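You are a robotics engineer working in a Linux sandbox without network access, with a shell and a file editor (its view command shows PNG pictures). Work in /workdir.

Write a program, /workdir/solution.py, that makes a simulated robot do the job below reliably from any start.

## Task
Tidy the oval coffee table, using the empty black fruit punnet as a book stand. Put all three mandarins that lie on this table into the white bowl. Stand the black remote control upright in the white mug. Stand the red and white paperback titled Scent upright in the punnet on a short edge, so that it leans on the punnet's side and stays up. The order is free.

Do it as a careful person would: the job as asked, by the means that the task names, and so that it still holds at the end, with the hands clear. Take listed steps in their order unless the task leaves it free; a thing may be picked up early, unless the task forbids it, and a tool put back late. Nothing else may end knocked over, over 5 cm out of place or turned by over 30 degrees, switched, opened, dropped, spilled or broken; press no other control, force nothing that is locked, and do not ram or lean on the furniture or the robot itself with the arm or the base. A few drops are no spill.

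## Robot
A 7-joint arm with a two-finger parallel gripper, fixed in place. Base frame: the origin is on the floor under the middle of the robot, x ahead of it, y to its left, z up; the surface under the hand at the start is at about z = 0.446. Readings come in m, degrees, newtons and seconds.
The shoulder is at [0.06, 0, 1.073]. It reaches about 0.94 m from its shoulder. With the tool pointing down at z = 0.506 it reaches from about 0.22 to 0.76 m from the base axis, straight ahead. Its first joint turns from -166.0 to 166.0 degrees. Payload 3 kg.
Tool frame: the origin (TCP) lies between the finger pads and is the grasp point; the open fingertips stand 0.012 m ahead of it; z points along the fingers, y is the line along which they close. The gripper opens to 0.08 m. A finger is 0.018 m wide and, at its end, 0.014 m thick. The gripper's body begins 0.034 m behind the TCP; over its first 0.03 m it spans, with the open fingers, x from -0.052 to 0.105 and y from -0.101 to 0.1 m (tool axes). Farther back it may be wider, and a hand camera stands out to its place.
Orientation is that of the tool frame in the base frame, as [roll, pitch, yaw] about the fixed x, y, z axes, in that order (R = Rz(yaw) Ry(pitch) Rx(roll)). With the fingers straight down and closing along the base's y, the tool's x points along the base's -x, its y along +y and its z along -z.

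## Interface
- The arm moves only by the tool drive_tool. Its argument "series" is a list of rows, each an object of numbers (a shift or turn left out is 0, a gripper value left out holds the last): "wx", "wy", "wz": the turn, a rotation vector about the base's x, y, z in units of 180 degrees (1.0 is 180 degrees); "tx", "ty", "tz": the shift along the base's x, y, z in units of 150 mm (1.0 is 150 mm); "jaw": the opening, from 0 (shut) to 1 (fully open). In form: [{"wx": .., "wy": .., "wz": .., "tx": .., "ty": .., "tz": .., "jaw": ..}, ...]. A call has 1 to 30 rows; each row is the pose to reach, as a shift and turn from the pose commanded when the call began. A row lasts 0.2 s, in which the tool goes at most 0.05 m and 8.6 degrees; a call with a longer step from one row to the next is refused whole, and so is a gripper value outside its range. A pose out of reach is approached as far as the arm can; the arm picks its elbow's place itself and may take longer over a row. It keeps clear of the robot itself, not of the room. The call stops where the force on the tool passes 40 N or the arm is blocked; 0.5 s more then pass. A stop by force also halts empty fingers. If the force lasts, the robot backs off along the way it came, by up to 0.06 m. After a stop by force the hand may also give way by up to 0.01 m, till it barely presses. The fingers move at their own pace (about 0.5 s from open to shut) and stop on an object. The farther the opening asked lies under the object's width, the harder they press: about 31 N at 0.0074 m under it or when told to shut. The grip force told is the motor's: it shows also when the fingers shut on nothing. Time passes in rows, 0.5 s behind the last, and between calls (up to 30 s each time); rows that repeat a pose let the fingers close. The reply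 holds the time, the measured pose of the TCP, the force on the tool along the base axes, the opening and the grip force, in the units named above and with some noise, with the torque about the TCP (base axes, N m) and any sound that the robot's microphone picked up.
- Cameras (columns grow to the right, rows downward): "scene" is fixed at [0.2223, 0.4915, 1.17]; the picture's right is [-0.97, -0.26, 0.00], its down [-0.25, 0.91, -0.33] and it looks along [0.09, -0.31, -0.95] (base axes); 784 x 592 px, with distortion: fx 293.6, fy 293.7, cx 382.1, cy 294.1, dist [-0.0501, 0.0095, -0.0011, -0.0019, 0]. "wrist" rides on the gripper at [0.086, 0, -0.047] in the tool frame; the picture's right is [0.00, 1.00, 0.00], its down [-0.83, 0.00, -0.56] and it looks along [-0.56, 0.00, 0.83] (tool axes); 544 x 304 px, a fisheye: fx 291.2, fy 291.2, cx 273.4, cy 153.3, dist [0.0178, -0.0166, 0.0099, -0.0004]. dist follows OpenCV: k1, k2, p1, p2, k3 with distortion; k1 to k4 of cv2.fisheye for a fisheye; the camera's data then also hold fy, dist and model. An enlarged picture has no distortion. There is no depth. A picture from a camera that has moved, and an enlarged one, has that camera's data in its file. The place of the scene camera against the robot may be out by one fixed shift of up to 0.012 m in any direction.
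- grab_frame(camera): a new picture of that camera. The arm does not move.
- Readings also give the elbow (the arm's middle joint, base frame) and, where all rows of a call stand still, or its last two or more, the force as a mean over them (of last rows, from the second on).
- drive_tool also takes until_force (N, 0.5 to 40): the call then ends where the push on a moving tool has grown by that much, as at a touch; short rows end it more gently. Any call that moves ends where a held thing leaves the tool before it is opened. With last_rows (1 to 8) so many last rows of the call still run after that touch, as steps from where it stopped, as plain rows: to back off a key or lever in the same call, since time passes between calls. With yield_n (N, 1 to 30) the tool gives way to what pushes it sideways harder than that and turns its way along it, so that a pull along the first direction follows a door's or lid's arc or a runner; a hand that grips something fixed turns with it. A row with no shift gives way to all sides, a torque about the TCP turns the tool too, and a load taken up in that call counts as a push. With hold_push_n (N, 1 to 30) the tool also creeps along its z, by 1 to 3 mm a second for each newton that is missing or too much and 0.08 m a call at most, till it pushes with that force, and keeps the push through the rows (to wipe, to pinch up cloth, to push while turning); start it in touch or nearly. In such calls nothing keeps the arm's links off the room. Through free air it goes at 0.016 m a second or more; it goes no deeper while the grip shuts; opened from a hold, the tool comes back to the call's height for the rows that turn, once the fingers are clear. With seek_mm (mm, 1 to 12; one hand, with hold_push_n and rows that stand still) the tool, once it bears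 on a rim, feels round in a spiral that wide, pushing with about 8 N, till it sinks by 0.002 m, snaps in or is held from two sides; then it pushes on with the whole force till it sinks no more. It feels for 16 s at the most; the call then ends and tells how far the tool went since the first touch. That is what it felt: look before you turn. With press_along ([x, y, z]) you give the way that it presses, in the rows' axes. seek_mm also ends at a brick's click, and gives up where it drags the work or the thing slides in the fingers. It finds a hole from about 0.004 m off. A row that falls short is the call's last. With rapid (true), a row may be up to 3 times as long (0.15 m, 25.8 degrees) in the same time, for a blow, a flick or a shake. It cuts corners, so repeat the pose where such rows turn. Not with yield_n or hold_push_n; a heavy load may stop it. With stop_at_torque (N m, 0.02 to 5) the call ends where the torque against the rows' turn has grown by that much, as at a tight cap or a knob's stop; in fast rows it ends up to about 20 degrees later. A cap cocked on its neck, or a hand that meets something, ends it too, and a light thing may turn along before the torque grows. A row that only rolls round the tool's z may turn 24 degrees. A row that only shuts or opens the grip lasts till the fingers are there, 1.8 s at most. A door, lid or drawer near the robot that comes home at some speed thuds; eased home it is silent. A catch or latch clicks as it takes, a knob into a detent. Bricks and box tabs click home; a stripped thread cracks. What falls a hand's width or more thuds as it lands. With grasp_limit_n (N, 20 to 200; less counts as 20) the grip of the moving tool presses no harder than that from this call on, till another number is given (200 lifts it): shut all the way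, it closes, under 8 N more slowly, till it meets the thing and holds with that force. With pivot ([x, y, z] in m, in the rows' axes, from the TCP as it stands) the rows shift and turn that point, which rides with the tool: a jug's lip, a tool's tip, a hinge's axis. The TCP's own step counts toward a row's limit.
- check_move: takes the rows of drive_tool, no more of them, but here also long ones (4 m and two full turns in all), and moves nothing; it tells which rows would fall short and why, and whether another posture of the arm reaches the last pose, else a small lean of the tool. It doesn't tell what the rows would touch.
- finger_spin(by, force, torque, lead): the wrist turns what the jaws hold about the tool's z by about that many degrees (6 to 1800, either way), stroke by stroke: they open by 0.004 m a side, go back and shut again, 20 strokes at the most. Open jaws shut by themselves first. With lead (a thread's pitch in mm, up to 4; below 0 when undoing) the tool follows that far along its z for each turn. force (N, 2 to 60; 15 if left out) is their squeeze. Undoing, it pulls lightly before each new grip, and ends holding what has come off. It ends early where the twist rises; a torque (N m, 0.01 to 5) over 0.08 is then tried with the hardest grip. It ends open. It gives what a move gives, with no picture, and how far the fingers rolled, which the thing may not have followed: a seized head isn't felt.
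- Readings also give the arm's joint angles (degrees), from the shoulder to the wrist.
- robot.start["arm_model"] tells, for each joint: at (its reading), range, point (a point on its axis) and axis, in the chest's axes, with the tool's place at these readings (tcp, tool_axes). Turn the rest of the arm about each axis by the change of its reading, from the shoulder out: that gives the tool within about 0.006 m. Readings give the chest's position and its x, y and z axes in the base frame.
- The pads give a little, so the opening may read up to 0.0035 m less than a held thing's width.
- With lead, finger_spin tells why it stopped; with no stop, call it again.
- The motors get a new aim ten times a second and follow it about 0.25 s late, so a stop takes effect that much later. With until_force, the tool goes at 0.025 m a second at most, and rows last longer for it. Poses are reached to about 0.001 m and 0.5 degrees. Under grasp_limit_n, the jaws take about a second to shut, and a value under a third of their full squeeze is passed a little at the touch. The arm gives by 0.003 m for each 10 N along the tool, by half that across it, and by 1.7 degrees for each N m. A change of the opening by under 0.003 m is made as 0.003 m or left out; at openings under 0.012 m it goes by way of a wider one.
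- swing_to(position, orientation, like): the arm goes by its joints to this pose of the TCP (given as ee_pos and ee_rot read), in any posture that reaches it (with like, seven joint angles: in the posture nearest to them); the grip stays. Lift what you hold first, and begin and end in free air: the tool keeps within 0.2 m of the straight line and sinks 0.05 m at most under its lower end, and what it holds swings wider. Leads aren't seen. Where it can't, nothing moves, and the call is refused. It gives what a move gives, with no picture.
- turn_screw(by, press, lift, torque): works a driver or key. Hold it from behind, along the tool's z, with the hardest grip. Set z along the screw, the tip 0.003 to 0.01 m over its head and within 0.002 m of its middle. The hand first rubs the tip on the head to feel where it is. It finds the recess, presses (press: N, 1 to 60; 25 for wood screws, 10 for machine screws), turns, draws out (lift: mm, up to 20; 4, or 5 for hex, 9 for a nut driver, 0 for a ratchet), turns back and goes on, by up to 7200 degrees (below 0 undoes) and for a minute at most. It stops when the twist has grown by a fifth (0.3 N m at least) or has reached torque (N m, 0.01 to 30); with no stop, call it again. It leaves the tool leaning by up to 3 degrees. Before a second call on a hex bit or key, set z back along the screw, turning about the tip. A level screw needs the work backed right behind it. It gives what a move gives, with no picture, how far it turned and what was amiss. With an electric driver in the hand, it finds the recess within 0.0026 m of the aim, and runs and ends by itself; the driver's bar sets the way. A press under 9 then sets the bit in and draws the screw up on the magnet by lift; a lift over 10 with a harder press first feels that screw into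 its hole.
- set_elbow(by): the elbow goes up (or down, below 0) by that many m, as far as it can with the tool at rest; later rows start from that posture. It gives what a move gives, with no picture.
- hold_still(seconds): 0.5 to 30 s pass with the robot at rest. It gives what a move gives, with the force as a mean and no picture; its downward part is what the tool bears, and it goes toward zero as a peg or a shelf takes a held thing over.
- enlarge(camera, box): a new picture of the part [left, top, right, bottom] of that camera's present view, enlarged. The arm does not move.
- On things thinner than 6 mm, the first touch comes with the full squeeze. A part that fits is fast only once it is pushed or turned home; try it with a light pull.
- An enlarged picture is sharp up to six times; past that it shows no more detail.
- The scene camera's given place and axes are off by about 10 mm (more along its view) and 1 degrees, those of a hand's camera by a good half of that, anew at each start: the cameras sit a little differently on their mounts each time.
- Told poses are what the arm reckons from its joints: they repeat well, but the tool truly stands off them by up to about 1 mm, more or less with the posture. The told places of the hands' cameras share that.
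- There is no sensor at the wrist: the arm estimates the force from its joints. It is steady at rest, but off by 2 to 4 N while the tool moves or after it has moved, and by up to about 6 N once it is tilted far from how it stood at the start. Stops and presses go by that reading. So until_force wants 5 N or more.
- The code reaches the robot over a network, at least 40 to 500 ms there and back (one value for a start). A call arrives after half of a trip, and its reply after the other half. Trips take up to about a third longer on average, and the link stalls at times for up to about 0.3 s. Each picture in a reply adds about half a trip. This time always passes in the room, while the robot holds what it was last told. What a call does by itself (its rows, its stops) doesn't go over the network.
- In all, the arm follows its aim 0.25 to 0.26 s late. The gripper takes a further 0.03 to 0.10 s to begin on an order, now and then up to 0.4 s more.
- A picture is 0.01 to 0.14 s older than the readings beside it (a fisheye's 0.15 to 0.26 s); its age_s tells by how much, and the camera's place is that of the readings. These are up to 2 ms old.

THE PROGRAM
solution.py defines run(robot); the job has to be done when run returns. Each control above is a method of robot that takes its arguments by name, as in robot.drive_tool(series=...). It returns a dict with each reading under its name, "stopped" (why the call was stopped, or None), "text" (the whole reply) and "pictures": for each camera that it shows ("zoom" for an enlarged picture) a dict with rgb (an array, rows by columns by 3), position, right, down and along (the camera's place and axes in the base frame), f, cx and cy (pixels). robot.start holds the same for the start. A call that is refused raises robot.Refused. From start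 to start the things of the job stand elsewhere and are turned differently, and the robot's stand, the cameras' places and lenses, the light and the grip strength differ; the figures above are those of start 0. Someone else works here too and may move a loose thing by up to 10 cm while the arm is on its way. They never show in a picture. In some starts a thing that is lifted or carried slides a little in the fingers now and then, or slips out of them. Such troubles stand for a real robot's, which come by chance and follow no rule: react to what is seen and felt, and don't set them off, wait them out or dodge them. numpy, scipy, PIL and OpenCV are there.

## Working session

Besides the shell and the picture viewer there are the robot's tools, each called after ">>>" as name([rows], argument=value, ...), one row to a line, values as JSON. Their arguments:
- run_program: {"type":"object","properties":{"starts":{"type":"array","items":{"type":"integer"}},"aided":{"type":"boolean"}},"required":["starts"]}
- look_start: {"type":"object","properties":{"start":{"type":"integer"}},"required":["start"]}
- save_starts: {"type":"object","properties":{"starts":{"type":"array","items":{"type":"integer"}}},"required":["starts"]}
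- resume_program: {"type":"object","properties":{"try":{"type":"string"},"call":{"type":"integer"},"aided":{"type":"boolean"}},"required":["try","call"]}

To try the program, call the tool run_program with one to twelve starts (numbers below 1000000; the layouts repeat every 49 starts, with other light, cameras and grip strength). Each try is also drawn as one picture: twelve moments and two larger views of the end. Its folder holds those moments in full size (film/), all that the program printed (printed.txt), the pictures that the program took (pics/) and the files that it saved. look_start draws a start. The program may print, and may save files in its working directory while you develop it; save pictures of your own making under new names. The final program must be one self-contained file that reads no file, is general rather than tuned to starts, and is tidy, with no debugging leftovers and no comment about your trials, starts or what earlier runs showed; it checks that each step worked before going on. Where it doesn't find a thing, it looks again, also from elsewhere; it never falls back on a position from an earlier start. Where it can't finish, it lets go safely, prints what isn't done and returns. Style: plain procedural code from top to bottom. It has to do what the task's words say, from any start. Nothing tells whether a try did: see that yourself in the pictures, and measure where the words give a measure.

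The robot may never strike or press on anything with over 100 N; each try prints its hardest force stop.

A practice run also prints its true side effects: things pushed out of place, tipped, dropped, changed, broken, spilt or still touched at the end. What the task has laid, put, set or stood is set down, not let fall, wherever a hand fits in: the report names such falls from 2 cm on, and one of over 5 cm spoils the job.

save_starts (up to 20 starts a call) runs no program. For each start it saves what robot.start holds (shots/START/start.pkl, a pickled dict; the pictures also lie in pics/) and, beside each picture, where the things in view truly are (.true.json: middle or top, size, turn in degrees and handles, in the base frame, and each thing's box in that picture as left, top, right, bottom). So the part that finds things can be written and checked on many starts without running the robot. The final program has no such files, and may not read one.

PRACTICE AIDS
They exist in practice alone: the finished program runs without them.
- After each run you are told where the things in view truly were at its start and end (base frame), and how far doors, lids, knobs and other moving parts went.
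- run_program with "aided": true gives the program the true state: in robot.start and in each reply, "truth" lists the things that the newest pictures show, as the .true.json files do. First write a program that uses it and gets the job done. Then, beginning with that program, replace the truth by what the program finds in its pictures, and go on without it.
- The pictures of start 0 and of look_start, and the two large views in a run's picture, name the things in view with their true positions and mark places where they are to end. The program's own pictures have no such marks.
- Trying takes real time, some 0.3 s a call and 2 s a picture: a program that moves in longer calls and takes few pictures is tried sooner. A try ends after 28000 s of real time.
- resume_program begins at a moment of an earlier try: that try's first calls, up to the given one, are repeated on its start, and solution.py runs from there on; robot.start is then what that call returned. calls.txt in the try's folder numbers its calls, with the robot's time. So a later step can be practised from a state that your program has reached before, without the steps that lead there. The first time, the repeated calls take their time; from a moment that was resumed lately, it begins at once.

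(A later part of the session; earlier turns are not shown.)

View /workdir/view/m0.jpg

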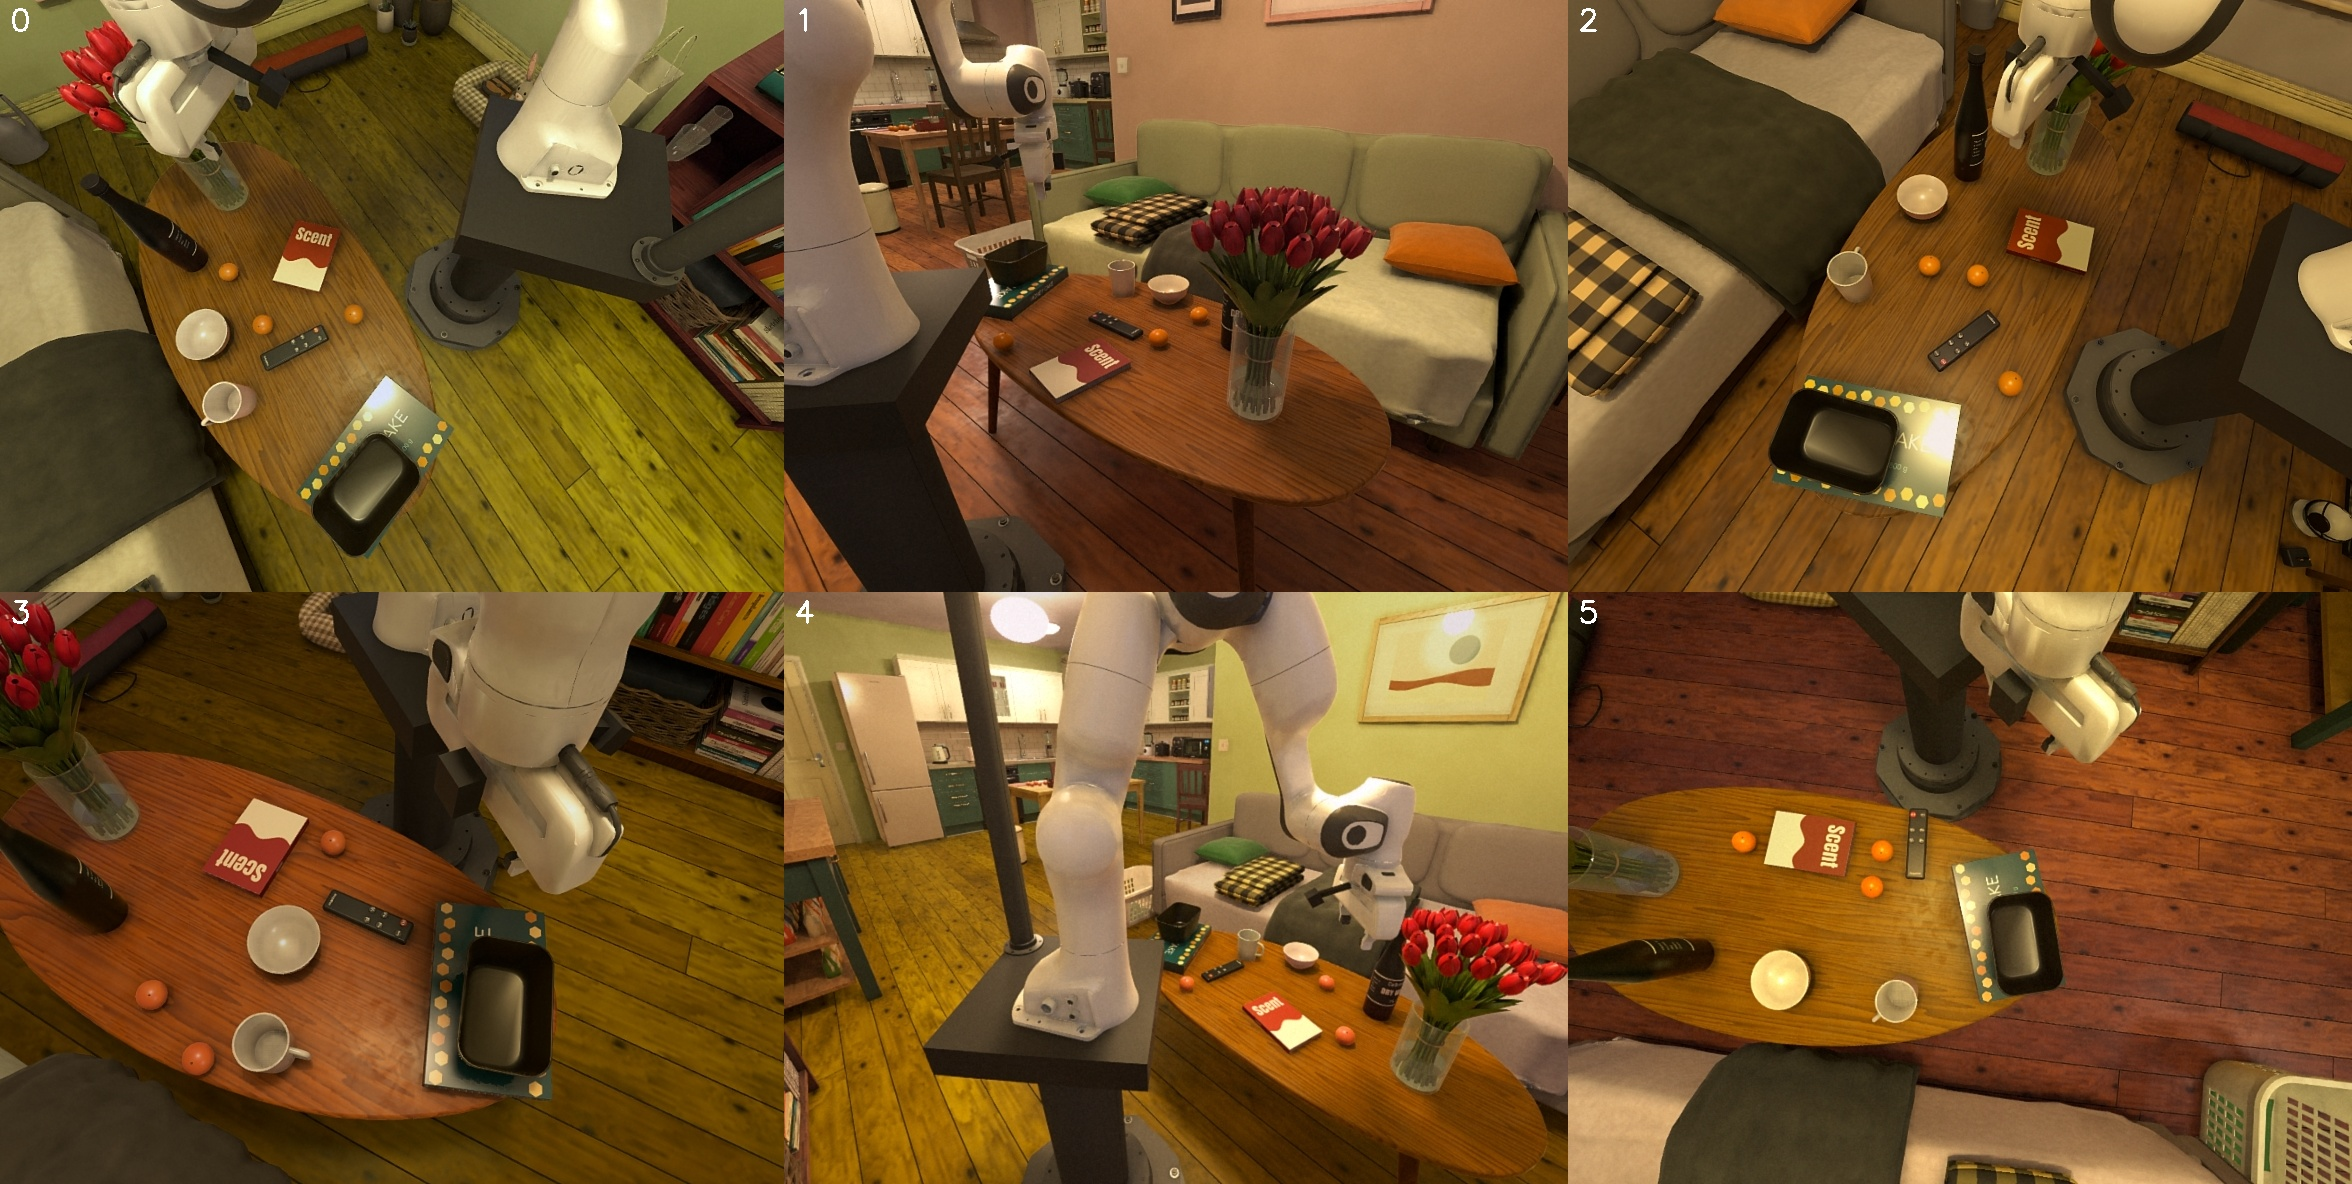

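View /workdir/view/m6.jpg

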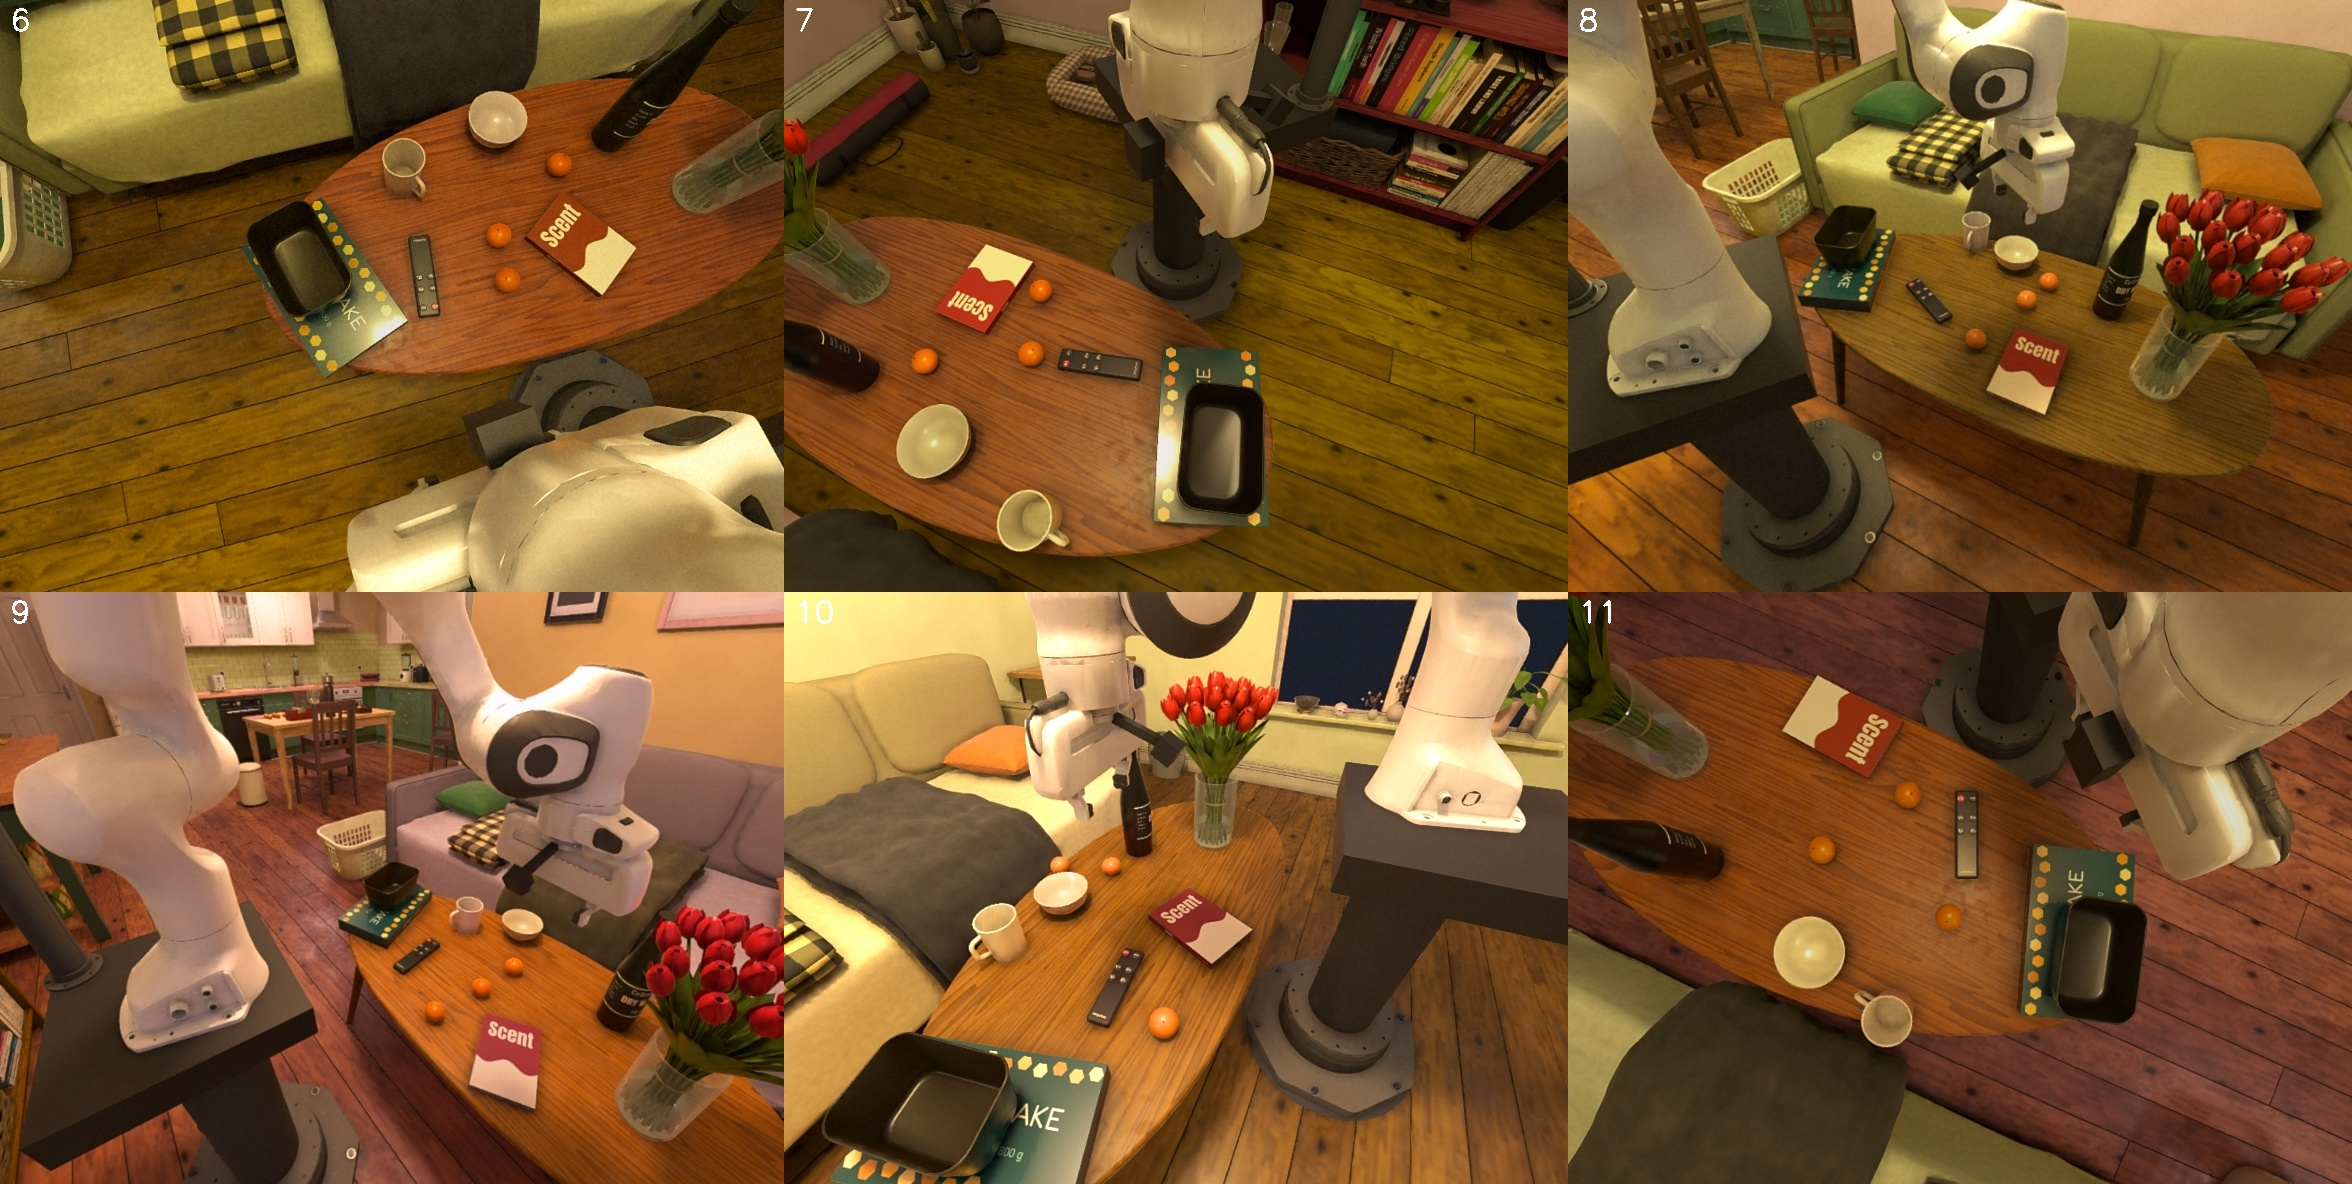

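```bash
cd /workdir; python3 - <<'E'
import json,pickle,numpy as np,collections
S=collections.defaultdict(list)
for s in range(60):
    T={}
    for c in('scene','wrist'):
        for x in json.load(open(f'/workdir/shots/{s}/pics/000_{c}.true.json'))['things']:
            T[(x['name'],tuple(x['centre']))]=x
    for x in T.values(): S[x['name']].append(x)
for k,v in S.items():
    c=np.array([x['centre'] for x in v])
    print(k,len(v),'min',c.min(0),'max',c.max(0),'r',np.hypot(c[:,0],c[:,1]).min().round(2),np.hypot(c[:,0],c[:,1]).max().round(2),set(tuple(x.get('size',[])) for x in v),set(x.get('tilt') for x in v))
d=pickle.load(open('shots/0/start.pkl','rb'))
import collections
print(collections.Counter((round(pickle.load(open(f'shots/{s}/start.pkl','rb'))['pictures']['wrist']['f'])) for s in range(60)))
E
```

```text
mandarin 180 min [ 0.106 -0.337  0.46 ] max [0.802 0.526 0.48 ] r 0.32 0.83 {(0.048, 0.048, 0.044)} {24}
rice bowl 60 min [ 0.437 -0.252  0.468] max [0.868 0.585 0.488] r 0.55 0.87 {(0.12, 0.114, 0.056)} {0}
television remote 60 min [ 0.214 -0.13   0.448] max [0.731 0.56  0.468] r 0.36 0.74 {(0.044, 0.165, 0.017)} {0}
mug 60 min [ 0.34  -0.098  0.486] max [0.815 0.678 0.506] r 0.62 0.84 {(0.109, 0.076, 0.092)} {0}
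paperback 60 min [ 0.298 -0.278  0.448] max [0.605 0.275 0.468] r 0.34 0.62 {(0.187, 0.128, 0.016)} {0}
fruit punnet 60 min [0.072 0.298 0.526] max [0.647 0.723 0.546] r 0.49 0.84 {(0.185, 0.125, 0.088)} {0}
bottle cap 30 min [ 0.593 -0.361  0.748] max [0.858 0.35  0.768] r 0.6 0.88 {(0.034, 0.034, 0.016)} {0}
tied tulip bunch 23 min [ 0.461 -0.506  0.657] max [0.84  0.15  0.676] r 0.51 0.87 {(0.281, 0.26, 0.417)} {0}
wine bottle 16 min [ 0.62  -0.361  0.596] max [0.858 0.325 0.616] r 0.63 0.88 {(0.077, 0.077, 0.313)} {0}
remote power button 34 min [ 0.224 -0.077  0.459] max [0.68  0.581 0.479] r 0.33 0.69 {()} {None}
remote mute button 36 min [ 0.235 -0.094  0.459] max [0.702 0.6   0.479] r 0.36 0.71 {()} {None}
remote volume up button 37 min [ 0.256 -0.054  0.459] max [0.68  0.563 0.477] r 0.34 0.68 {()} {None}
remote channel up button 38 min [ 0.267 -0.071  0.459] max [0.702 0.583 0.477] r 0.37 0.71 {()} {None}
remote volume down button 37 min [ 0.277 -0.039  0.459] max [0.679 0.552 0.477] r 0.35 0.68 {()} {None}
remote channel down button 37 min [ 0.262 -0.056  0.459] max [0.701 0.571 0.477] r 0.37 0.7 {()} {None}
cake box 18 min [0.064 0.281 0.463] max [0.613 0.686 0.48 ] r 0.51 0.69 {(0.296, 0.185, 0.042)} {0}
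flower vase 12 min [ 0.439 -0.5    0.538] max [0.786 0.111 0.557] r 0.49 0.8 {(0.11, 0.109, 0.195)} {0}
Counter({291: 60})
```

```bash
cd /workdir; cat > dev/common.py <<'E'
import json,pickle,numpy as np,cv2
def load(s):
    d=pickle.load(open(f'/workdir/shots/{s}/start.pkl','rb'))
    T={}
    for c in('scene','wrist'):
        for x in json.load(open(f'/workdir/shots/{s}/pics/000_{c}.true.json'))['things']:
            T[(x['name'],tuple(x['centre']))]=x
    return d,list(T.values())
def get(T,n): return [x for x in T if x['name']==n]
def project(p,P):
    P=np.asarray(P,float); Q=P-p['position']
    x=Q@p['right'];y=Q@p['down'];z=Q@p['along']
    k=p.get('dist'); fy=p.get('fy',p['f'])
    if k is None: a,b=x/z,y/z
    elif p['model']=='fisheye':
        r=np.hypot(x,y)+1e-12; t=np.arctan2(r,z); t2=t*t
        td=t*(1+t2*(k[0]+t2*(k[1]+t2*(k[2]+t2*k[3])))); a=x/r*td;b=y/r*td
    else:
        a=x/z;b=y/z;r2=a*a+b*b; g=1+r2*(k[0]+r2*(k[1]+r2*k[4]))
        a,b=a*g+2*k[2]*a*b+k[3]*(r2+2*a*a),b*g+k[2]*(r2+2*b*b)+2*k[3]*a*b
        a=np.where((z>0)&(r2<4),a,1e4)
    return np.stack([p['f']*a+p['cx'],fy*b+p['cy']],-1)
def mont(ims,n):
    h=max(i.shape[0] for i in ims); w=max(i.shape[1] for i in ims)
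    ims=[cv2.copyMakeBorder(i,0,h-i.shape[0],0,w-i.shape[1],cv2.BORDER_CONSTANT) for i in ims]
    while len(ims)%n: ims.append(np.zeros_like(ims[0]))
    return np.vstack([np.hstack(ims[i:i+n]) for i in range(0,len(ims),n)])
E
python3 - <<'E'
import sys; sys.path.insert(0,'dev')
from common import *
# table frame from punnet pose
rows=[]
for s in range(60):
    d,T=load(s); p=get(T,'fruit punnet')[0]
    a=np.radians(p['yaw']+116); c=np.array(p['centre'][:2])
    R=np.array([[np.cos(a),np.sin(a)],[-np.sin(a),np.cos(a)]])
    f=lambda q:(R@(np.array(q[:2])-c)).round(3)
    print(s,p['yaw'],'robot',f([0,0]),*[(n[:4],f(x['centre']).tolist()) for n in('wine bottle','bottle cap','tied tulip bunch','cake box') for x in get(T,n)]) if s<22 else 0
ims=[]
for s in [0,2,3,5,6,7,11,12,13,14,16,17]:
    d,T=load(s); p=get(T,'fruit punnet')[0]
    a=np.radians(p['yaw']+116-45); c=np.array(p['centre'][:2]); z=get(T,'paperback')[0]['centre'][2]-0.008
    u,v=np.meshgrid(np.arange(-0.25,1.15,0.0025),np.arange(0.45,-0.65,-0.0025))
    P=np.stack([c[0]+np.cos(a)*u-np.sin(a)*v,c[1]+np.sin(a)*u+np.cos(a)*v,0*u+z],-1)
    pic=d['pictures']['scene']; m=project(pic,P).astype(np.float32)
    ims.append(cv2.remap(pic['rgb'][:,:,::-1],m[...,0],m[...,1],cv2.INTER_LINEAR))
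cv2.imwrite('view/a.jpg',mont(ims,4))
E
```

```text
0 -116.0 robot [-0.197 -0.654] ('wine', [0.606, -0.355]) ('bott', [0.606, -0.355]) ('tied', [0.618, -0.555])
1 -120.0 robot [-0.039 -0.728] ('cake', [-0.007, -0.038])
2 -159.0 robot [-0.028 -0.797] ('wine', [0.605, -0.356]) ('bott', [0.605, -0.356]) ('tied', [0.616, -0.558])
3 -124.0 robot [-0.095 -0.596] ('cake', [-0.007, -0.036])
4 -116.0 robot [-0.188 -0.679] ('wine', [0.606, -0.354]) ('tied', [0.619, -0.555])
5 -124.0 robot [-0.214 -0.651] ('cake', [-0.007, -0.037])
6 -168.0 robot [ 0.093 -0.838]
7 -124.0 robot [-0.196 -0.649]
8 -126.0 robot [-0.244 -0.461] ('wine', [0.608, -0.352]) ('bott', [0.608, -0.352]) ('tied', [0.621, -0.552])
9 -160.0 robot [-0.217 -0.667] ('bott', [0.603, -0.358]) ('tied', [0.614, -0.56])
10 -170.0 robot [ 0.176 -0.814] ('bott', [0.605, -0.356])
11 -122.0 robot [-0.134 -0.671] ('cake', [-0.007, -0.037])
12 -123.0 robot [-0.209 -0.545] ('bott', [0.603, -0.361])
13 -115.0 robot [-0.178 -0.647] ('cake', [-0.008, -0.037])
14 -119.0 robot [-0.121 -0.547] ('wine', [0.605, -0.358]) ('bott', [0.605, -0.358]) ('tied', [0.616, -0.559])
15 -171.0 robot [ 0.148 -0.798] ('wine', [0.603, -0.36]) ('bott', [0.603, -0.36]) ('tied', [0.613, -0.561])
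16 -120.0 robot [-0.14  -0.667] ('cake', [-0.008, -0.037])
17 -125.0 robot [-0.049 -0.705] ('wine', [0.603, -0.36]) ('bott', [0.603, -0.36]) ('tied', [0.613, -0.561])
18 -117.0 robot [-0.192 -0.453] ('wine', [0.604, -0.359]) ('bott', [0.604, -0.359]) ('tied', [0.616, -0.558])
19 -124.0 robot [-0.139 -0.68 ] ('wine', [0.605, -0.355]) ('bott', [0.605, -0.355]) ('tied', [0.617, -0.556])
20 -116.0 robot [-0.072 -0.672] ('cake', [-0.008, -0.037])
21 -114.0 robot [-0.19  -0.675] ('bott', [0.608, -0.352]) ('tied', [0.62, -0.553])
```

View /workdir/view/a.jpg

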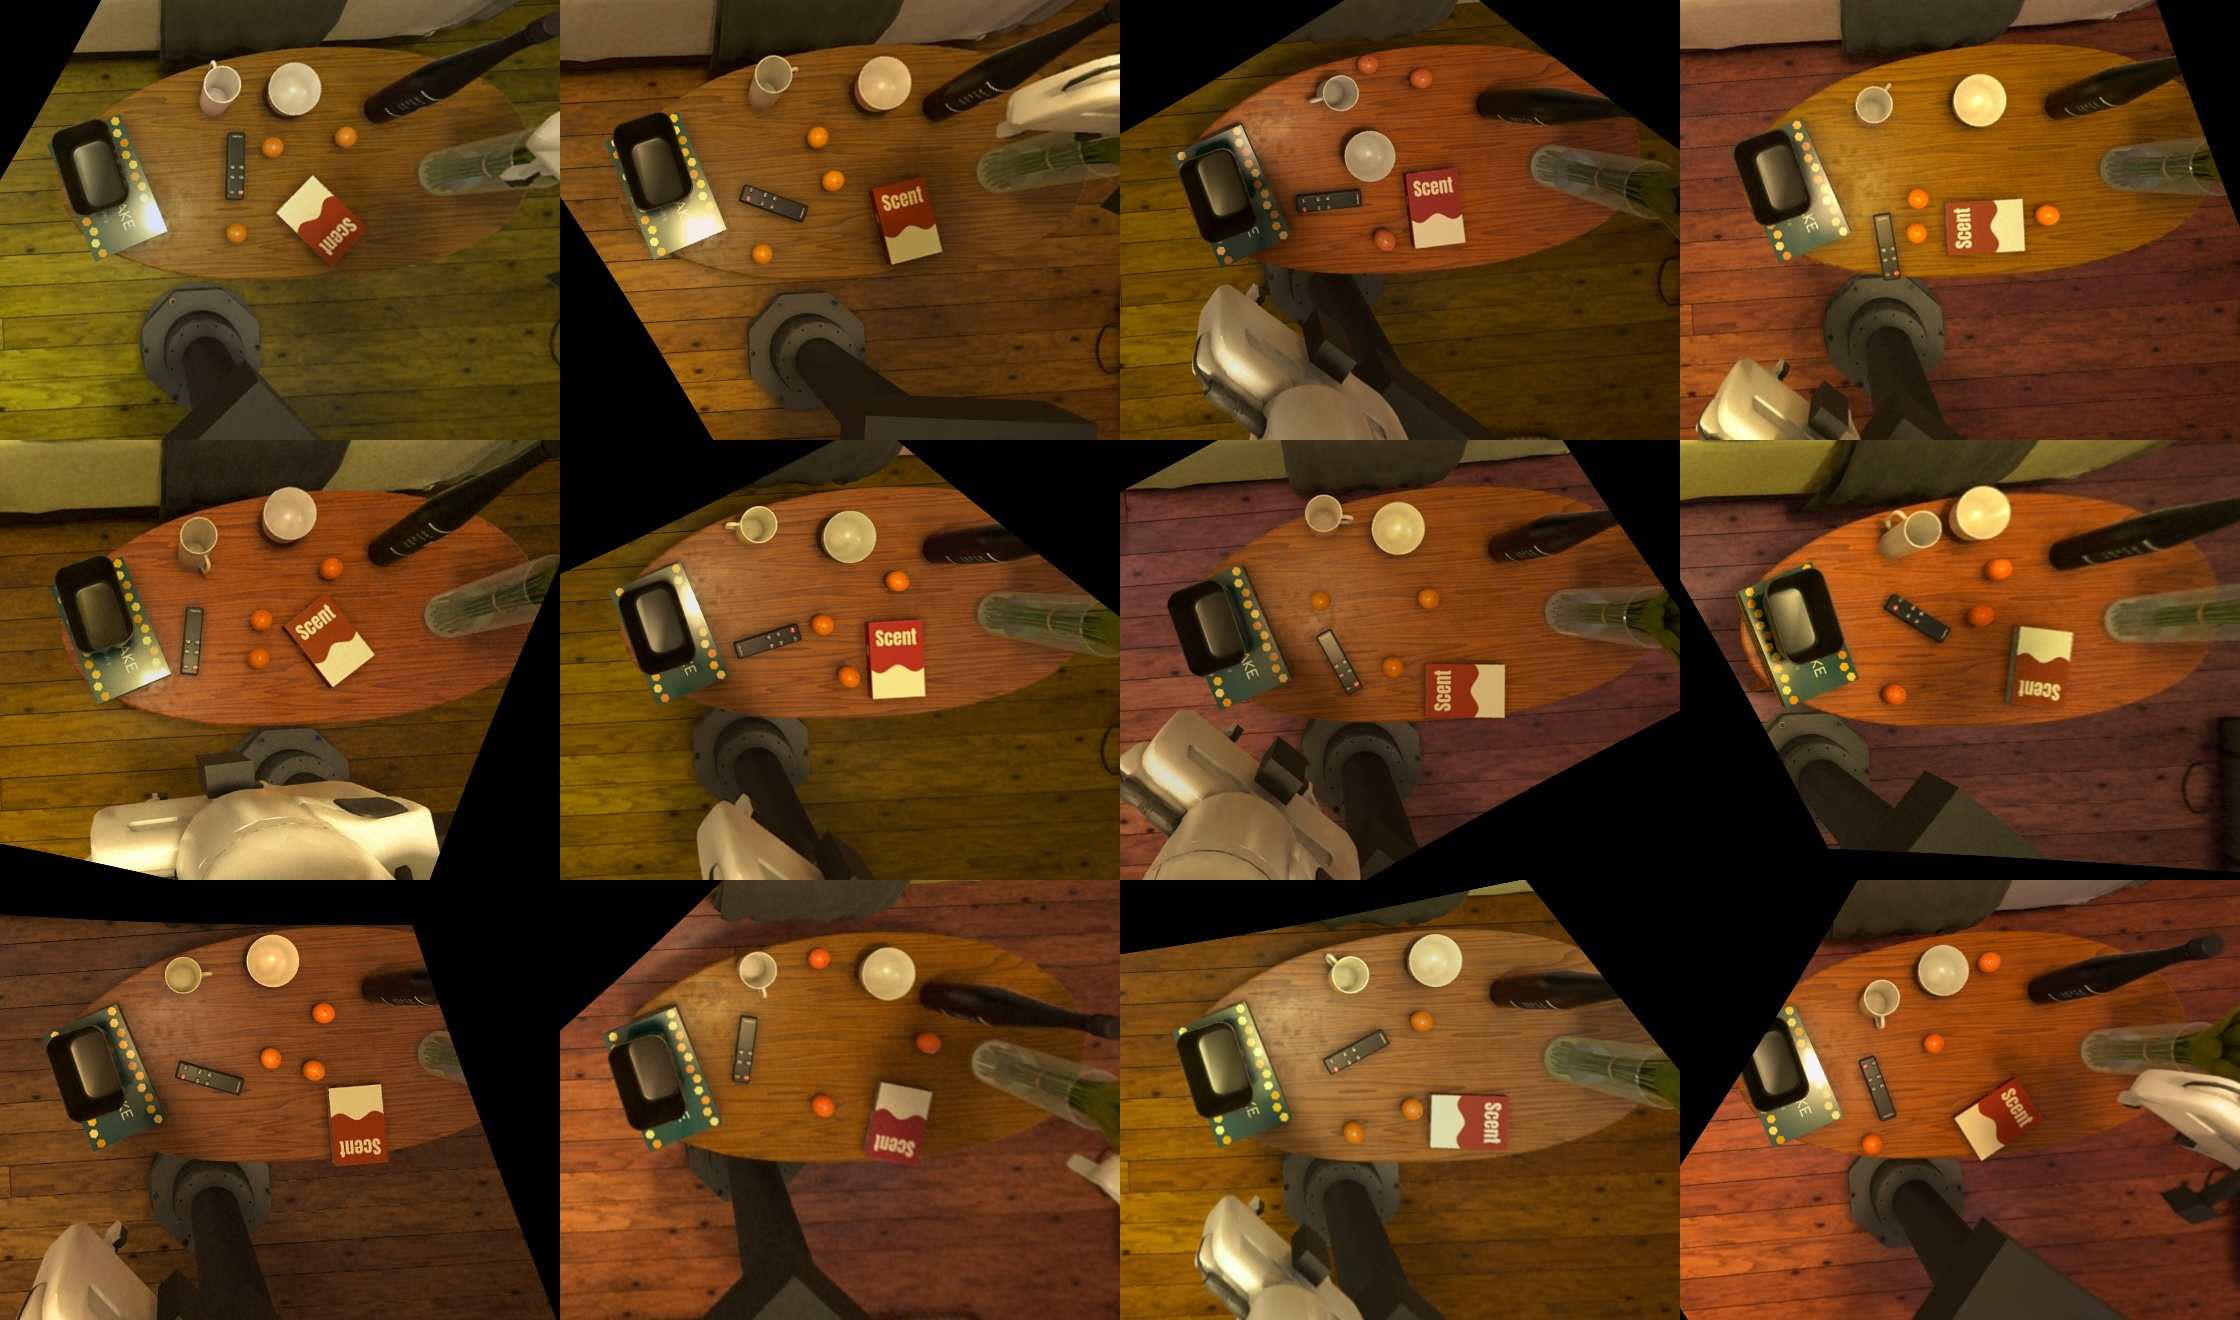

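```bash
cd /workdir; cat > dev/lib0.py <<'E'
import numpy as np, cv2, pickle, time
from scipy.spatial.transform import Rotation as Rot
Z=np.array([0,0,1.])
def pose(r): return np.array(r['ee_pos']),Rot.from_euler('xyz',r['ee_rot'],degrees=True).as_matrix()
def eul(R): return Rot.from_matrix(R).as_euler('xyz',degrees=True).tolist()
def rv(v): return Rot.from_rotvec(v).as_matrix()
def down(yaw,tilt=0,az=0):
    R=rv(Z*yaw)@np.diag([-1.,1,-1])
    return rv(np.array([np.sin(az),-np.cos(az),0])*tilt)@R
class Arm:
    def __init__(s,robot):
        s.robot=robot; s.r=robot.start; s.p,s.R=pose(s.r)
    def rows(s,way,step=0.04,turn=7):
        rows=[];p0,R0=s.p,s.R;pa,Ra=p0,R0
        for w in way:
            p,R=w[0],w[1]; dv=Rot.from_matrix(R@Ra.T).as_rotvec()
            n=int(max(1,np.ceil(np.linalg.norm(p-pa)/step),np.ceil(np.degrees(np.linalg.norm(dv))/turn)))
            for i in range(1,n+1):
                t=(pa+(p-pa)*i/n-p0)/0.15; v=Rot.from_matrix(rv(dv*i/n)@Ra@R0.T).as_rotvec()/np.pi
                row=dict(tx=t[0],ty=t[1],tz=t[2],wx=v[0],wy=v[1],wz=v[2])
                if len(w)>2: row['jaw']=w[2]/0.08
                rows.append({k:float(x) for k,x in row.items()})
            pa,Ra=p,R
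        return rows
    def go(s,way,step=0.04,turn=7,**k):
        s.r=s.robot.drive_tool(series=s.rows(way,step,turn),**k)
        s.p,s.R=pose(s.r) if s.r['stopped'] or k else way[-1][:2]
        return s.r
    def jaw(s,w,**k):
        s.r=s.robot.drive_tool(series=[dict(jaw=w/0.08)],**k); return s.r
    def swing(s,p,R,like=None):
        k={} if like is None else dict(like=[float(x) for x in like])
        s.r=s.robot.swing_to(position=[float(x) for x in p],orientation=eul(R),**k); s.p,s.R=pose(s.r); return s.r
def brief(r,tag=''):
    print(tag,'t',r['time'],r['ee_pos'],r['ee_rot'],'F',r['ft_force'],'M',r['moment'],'o',r['opening'],r['gripper_force'],'q',r['joint angles'],r['stopped'])
def tru(r,n): return [x for x in r['truth'] if x['name']==n]
E
cat dev/lib0.py - > solution.py <<'E'
def run(robot):
    a=Arm(robot); print(robot.start.keys()); print(type(robot.start['truth']), str(robot.start['truth'])[:300])
    r=robot.enlarge(camera='scene',box=[80,0,320,200]); print(r.keys(),r['text']); print({k:(v.shape if k=='rgb' else v) for k,v in r['pictures']['zoom'].items()})
    r=robot.enlarge(camera='wrist',box=[0,0,544,304]); print({k:(v.shape if k=='rgb' else v) for k,v in r['pictures']['zoom'].items()})
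    r=a.go([(np.array([0.42,0.35,0.87]),down(0.7,-0.4,0.7))]); print(r['text'],r['pictures'].keys())
    r=robot.grab_frame(camera='wrist'); print(r.keys(), r['text'])
    r=robot.enlarge(camera='wrist',box=[172,52,372,252]); print({k:(v.shape if k=='rgb' else v) for k,v in r['pictures']['zoom'].items()})
    print(robot.check_move(series=a.rows([(np.array([0.2,0.1,0.5]),down(0.7))],step=0.1,turn=30))['text'])
    print(robot.check_move(series=a.rows([(np.array([0.22,0.49,1.1]),down(0.7))],step=0.1,turn=30))['text'])
    r=a.swing([0.45,0.3,0.65],down(0.6+np.pi/2)); print(r['text'])
    robot.grab_frame(camera='scene')
    r=a.swing([0.45,0.3,0.65],down(0.6),like=[60,20,-30,130,0,30,0]); print(r['text'])
    r=a.go([(a.p+Z*0.01,a.R)]); brief(r)
    r=a.go([(a.p+Z*0.1,a.R),(a.p,a.R)],step=0.01); brief(r)
    r=robot.hold_still(seconds=3); brief(r)
    r=robot.set_elbow(by=0.05); brief(r)
E
```

```text
(no output)
```

>>> run_program(starts=[0], aided=true)

```text
start 0: the program ran to its end; ended at 20 s after 14 calls; force stops 0; side effects: none; picture: runs/004_start0/film.png
truly, at the start (base frame, m): mandarin middle [0.54, 0.415, 0.466], turned -87.0 degrees; rice bowl middle [0.654, 0.48, 0.474], turned 178.0 degrees; mandarin middle [0.684, 0.311, 0.466], turned 148.0 degrees; television remote middle [0.448, 0.444, 0.454], turned 134.0 degrees; mug middle [0.531, 0.609, 0.492], turned 61.0 degrees; paperback middle [0.506, 0.204, 0.454], turned 92.0 degrees; fruit punnet middle [0.197, 0.654, 0.532], turned -116.0 degrees; mandarin middle [0.335, 0.328, 0.466], turned -127.0 degrees; bottle cap middle [0.803, 0.299, 0.754], turned 19.0 degrees; tied tulip bunch middle [0.815, 0.099, 0.663], turned -131.0 degrees; wine bottle middle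 [0.803, 0.299, 0.602], turned 19.0 degrees
truly, at the end (base frame, m): mandarin middle [0.54, 0.415, 0.466], turned -87.0 degrees; rice bowl middle [0.654, 0.48, 0.474], turned 178.0 degrees; mandarin middle [0.684, 0.311, 0.466], turned 148.0 degrees; television remote middle [0.448, 0.444, 0.454], turned 134.0 degrees; mug middle [0.531, 0.609, 0.492], turned 61.0 degrees; paperback middle [0.506, 0.204, 0.454], turned 92.0 degrees; fruit punnet middle [0.197, 0.654, 0.532], turned -116.0 degrees; mandarin middle [0.335, 0.328, 0.466], turned -127.0 degrees; remote power button middle [0.41, 0.391, 0.465], slid to -0.0 (shut 0.0, open 0.002); remote volume up button middle [0.436, 0.417, 0.465], slid to -0.0 (shut 0.0, open 0.002); remote mute button middle [0.395, 0.407, 0.465], slid to -0.0 (shut 0.0, open 0.002); remote volume down button middle [0.453, 0.433, 0.465], slid to -0.0 (shut 0.0, open 0.002); remote channel up button middle [0.421, 0.432, 0.465], slid to -0.0 (shut 0.0, open 0.002); remote channel down button middle [0.438, 0.449, 0.465], slid to -0.0 (shut 0.0, open 0.002); wine bottle middle [0.803, 0.299, 0.602], turned 19.0 degrees; bottle cap middle [0.803, 0.299, 0.754], turned 19.0 degrees
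truly, parts that move: remote power button slides from 0 (shut) to 2 (open) mm: -0 at the start, -0 to -0 on the way, -0 at the end; remote mute button slides from 0 (shut) to 2 (open) mm: -0 at the start, -0 to -0 on the way, -0 at the end; remote volume up button slides from 0 (shut) to 2 (open) mm: -0 at the start, -0 to -0 on the way, -0 at the end; remote channel up button slides from 0 (shut) to 2 (open) mm: -0 at the start, -0 to -0 on the way, -0 at the end; remote volume down button slides from 0 (shut) to 2 (open) mm: -0 at the start, -0 to -0 on the way, -0 at the end; remote channel down button slides from 0 (shut) to 2 (open) mm: -0 at the start, -0 to -0 on the way, -0 at the end
, 'along': array([ 0.5628,  0.0022, -0.8267]), 'f': 175.4, 'cx': 274.6, 'cy': 273.5, 'age_s': 0.221, 'rgb': (544, 544, 3)}
time: 2.8
ee_pos: [0.4205, 0.35, 0.8707]
ee_rot: [180.0, -22.9, -139.9]
ft_force: [1.1, -0.8, 0.0]
moment: [0.07, 0.15, -0.13]
opening: 0.0799
gripper_force: 0.0
joint angles: [31.7, 21.9, 12.5, 118.7, -3.4, 62.9, 6.3]
elbow: [0.2141, 0.116, 1.336]
joints allow a turn about the tool's z of: [120.0, -250.0]
chest position: [-0.0001, -0.0001, 1.0729]
chest axes: [[1.0, 0.0001, 0.0], [-0.0001, 1.0, 0.0001], [0.0, -0.0001, 1.0]] dict_keys([])
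dict_keys(['stopped', 'text', 'taken', 'truth', 'pictures']) taken
{'position': array([0.3743, 0.3105, 0.9482]), 'right': array([-0.6429,  0.766 ,  0.0014]), 'down': array([0.7514, 0.6303, 0.1954]), 'along': array([ 0.1488,  0.1266, -0.9808]), 'f': 730.9, 'cx': 276.0, 'cy': 275.7, 'age_s': 0.201, 'rgb': (544, 544, 3)}
would fall short: row 5 (row 5: the arm would meet the robot's body; short by 0.022 m and 1.0 degrees; no clear posture reaches the last pose from here; it does with the tool turned by [-10.0, 11.0, 0.0] degrees about the base axes)
every row is in reach
time: 6.3
ee_pos: [0.4498, 0.3, 0.6499]
ee_rot: [-180.0, 0.0, -55.6]
ft_force: [1.6, -2.0, 1.8]
moment: [0.35, 0.08, -0.02]
opening: 0.0799
gripper_force: 0.1
joint angles: [13.2, 49.6, 15.9, 123.3, -56.4, 14.5, -45.2]
elbow: [0.339, 0.089, 1.217]
chest position: [-0.0001, -0.0001, 1.0729]
chest axes: [[1.0, 0.0, 0.0], [0.0, 1.0, 0.0], [0.0, 0.0, 1.0]]
time: 9.4
ee_pos: [0.4499, 0.3002, 0.6502]
ee_rot: [179.8, 0.0, -145.8]
ft_force: [1.1, 1.3, -0.3]
moment: [0.08, 0.12, -0.06]
opening: 0.0799
gripper_force: 0.0
joint angles: [44.3, 46.6, -3.0, 127.4, 21.8, 6.4, -13.7]
elbow: [0.2678, 0.1969, 1.2299]
chest position: [-0.0001, -0.0001, 1.0729]
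chest axes: [[1.0, 0.0001, 0.0], [-0.0001, 1.0, 0.0], [0.0, 0.0, 1.0]]
 t 10.4 [0.4497, 0.2999, 0.6598] [179.8, 0.0, -145.6] F [2.3, 0.7, -1.3] M [-0.01, 0.25, -0.16] o 0.0799 0.0 q [44.7, 45.0, -3.4, 128.4, 21.5, 7.1, -13.5] None
 t 15.2 [0.4506, 0.3003, 0.6599] [179.8, 0.0, -145.6] F [-0.7, 0.5, -0.2] M [-0.02, -0.09, 0.11] o 0.0799 0.0 q [44.2, 45.0, -3.2, 128.4, 20.0, 7.0, -12.4] None
 t 18.9 [0.4503, 0.3002, 0.6599] [179.8, 0.0, -145.6] F [-0.9, 0.6, -0.2] M [0.01, -0.12, 0.11] o 0.0799 0.0 q [44.1, 44.9, -3.1, 128.5, 20.0, 7.0, -12.4] None
 t 20.0 [0.4503, 0.3002, 0.6599] [179.8, 0.0, -145.6] F [-1.0, 0.7, -0.3] M [0.0, -0.1, 0.1] o 0.0799 0.0 q [44.1, 44.9, -3.1, 128.5, 20.0, 7.0, -12.4] None
```

```bash
cd /workdir; ls -R runs/004_start0; head -c 2500 runs/004_start0/printed.txt; cat runs/004_start0/calls.txt | cut -c1-200
```

```text
runs/004_start0:
calls.txt
film
film.png
pics
printed.txt
solution.py

runs/004_start0/film:
00_0s.png
01_0s.png
02_6s.png
03_6s.png
04_6s.png
05_7s.png
06_7s.png
07_15s.png
08_15s.png
09_15s.png
10_20s.png
11_20s.png

runs/004_start0/pics:
000_scene.json
000_scene.png
000_wrist.json
000_wrist.png
001_zoom.json
001_zoom.png
002_zoom.json
002_zoom.png
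004_wrist.json
004_wrist.png
005_zoom.json
005_zoom.png
010_scene.json
010_scene.png
dict_keys(['stopped', 'text', 'time', 'ee_pos', 'ee_rot', 'ft_force', 'moment', 'opening', 'gripper_force', 'joint angles', 'elbow', 'chest position', 'chest axes', 'truth', 'pictures', 'arm_model'])
<class 'list'> [{'name': 'mandarin', 'centre': [0.54, 0.415, 0.466], 'size': [0.048, 0.048, 0.044], 'yaw': -87.0, 'tilt': 24, 'foot_top_z': [0.436, 0.496]}, {'name': 'rice bowl', 'centre': [0.654, 0.48, 0.474], 'size': [0.12, 0.114, 0.056], 'yaw': 178.0, 'tilt': 0, 'foot_top_z': [0.446, 0.502]}, {'name': 'mandarin
dict_keys(['stopped', 'text', '2.73 times; it has an f, cx and cy of its own', 'truth', 'pictures']) 2.73 times; it has an f, cx and cy of its own
{'position': array([0.2223, 0.4915, 1.17  ]), 'right': array([-0.9651, -0.262 ,  0.    ]), 'down': array([-0.2477,  0.9123, -0.3261]), 'along': array([ 0.0855, -0.3147, -0.9453]), 'f': 800.4, 'cx': 912.5, 'cy': 849.0, 'age_s': 0.043, 'rgb': (591, 784, 3)}
{'position': array([0.4305, 0.2159, 0.9178]), 'right': array([-0.001 ,  1.    ,  0.0019]), 'down': array([ 8.267e-01, -2.000e-04,  5.628e-01]), 'along': array([ 0.5628,  0.0022, -0.8267]), 'f': 175.4, 'cx': 274.6, 'cy': 273.5, 'age_s': 0.221, 'rgb': (544, 544, 3)}
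time: 2.8
ee_pos: [0.4205, 0.35, 0.8707]
ee_rot: [180.0, -22.9, -139.9]
ft_force: [1.1, -0.8, 0.0]
moment: [0.07, 0.15, -0.13]
opening: 0.0799
gripper_force: 0.0
joint angles: [31.7, 21.9, 12.5, 118.7, -3.4, 62.9, 6.3]
elbow: [0.2141, 0.116, 1.336]
joints allow a turn about the tool's z of: [120.0, -250.0]
chest position: [-0.0001, -0.0001, 1.0729]
chest axes: [[1.0, 0.0001, 0.0], [-0.0001, 1.0, 0.0001], [0.0, -0.0001, 1.0]] dict_keys([])
dict_keys(['stopped', 'text', 'taken', 'truth', 'pictures']) taken
{'position': array([0.3743, 0.3105, 0.9482]), 'right': array([-0.6429,  0.766 ,  0.0014]), 'down': array([0.7514, 0.6303, 0.1954]), 'along': array([ 0.1488,  0.1266, -0.9808]), 'f': 730.9, 'cx': 276.0, 'cy': 275.7, 'age_s': 0.201, 'rgb': (544, 544, 3)}
would fall short: row 5 (row 5: the arm would meet the robot's body; short by 0.022 m and 1.0 degrees; no clear posture reaches the last pose from here; it does with the tool turned by [-10.0, 11.0, 0.0] degrees about the base axes)
every row is in reach
time: 6.3
ee_pos: [0.4498, 0.3, 0.6499]
ee_rot: [-180.0, 0.0, -55.6]
ft_force: [1.6, -2.0, 1.8]
moment: [0.35, 0.08, -0.02]
opening: 0.0799
gripper_force: 0.1
joint angles: [13.2, 49.6, 15.9, 123.3, -56.4, 14.5, -45.2]
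elbow: [0.339, 0.089, 1.217]
chest position: [-0.0001, -0.0001, 1.0729]
chest a1 0.1 s enlarge
2 0.5 s enlarge
3 2.8 s drive_tool
4 3.1 s grab_frame
5 3.4 s enlarge
6 3.8 s check_move
7 4.1 s check_move
8 6.3 s swing_to
9 6.5 s grab_frame
10 9.4 s swing_to
11 10.4 s drive_tool
12 15.2 s drive_tool
13 18.9 s hold_still
14 20.0 s set_elbow
```

View /workdir/runs/004_start0/film.png

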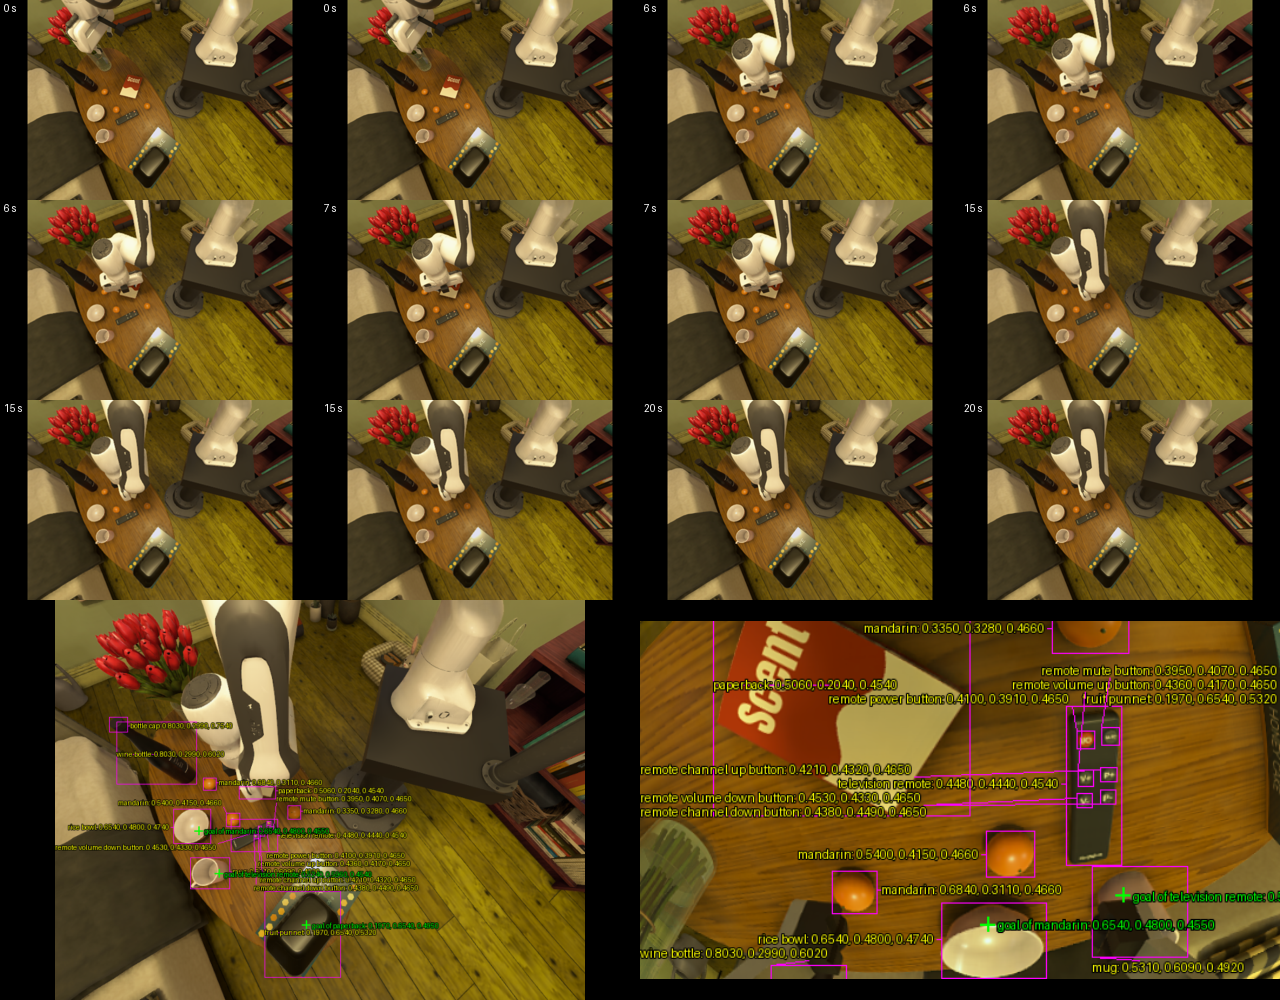

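```bash
cd /workdir; python3 - <<'E'
import sys; sys.path.insert(0,'dev')
from common import *
cv2.imwrite('view/a.jpg',mont([cv2.imread(f'runs/004_start0/pics/{n}.png') for n in('001_zoom','002_zoom','004_wrist','005_zoom')],2))
E
```

```text
(no output)
```

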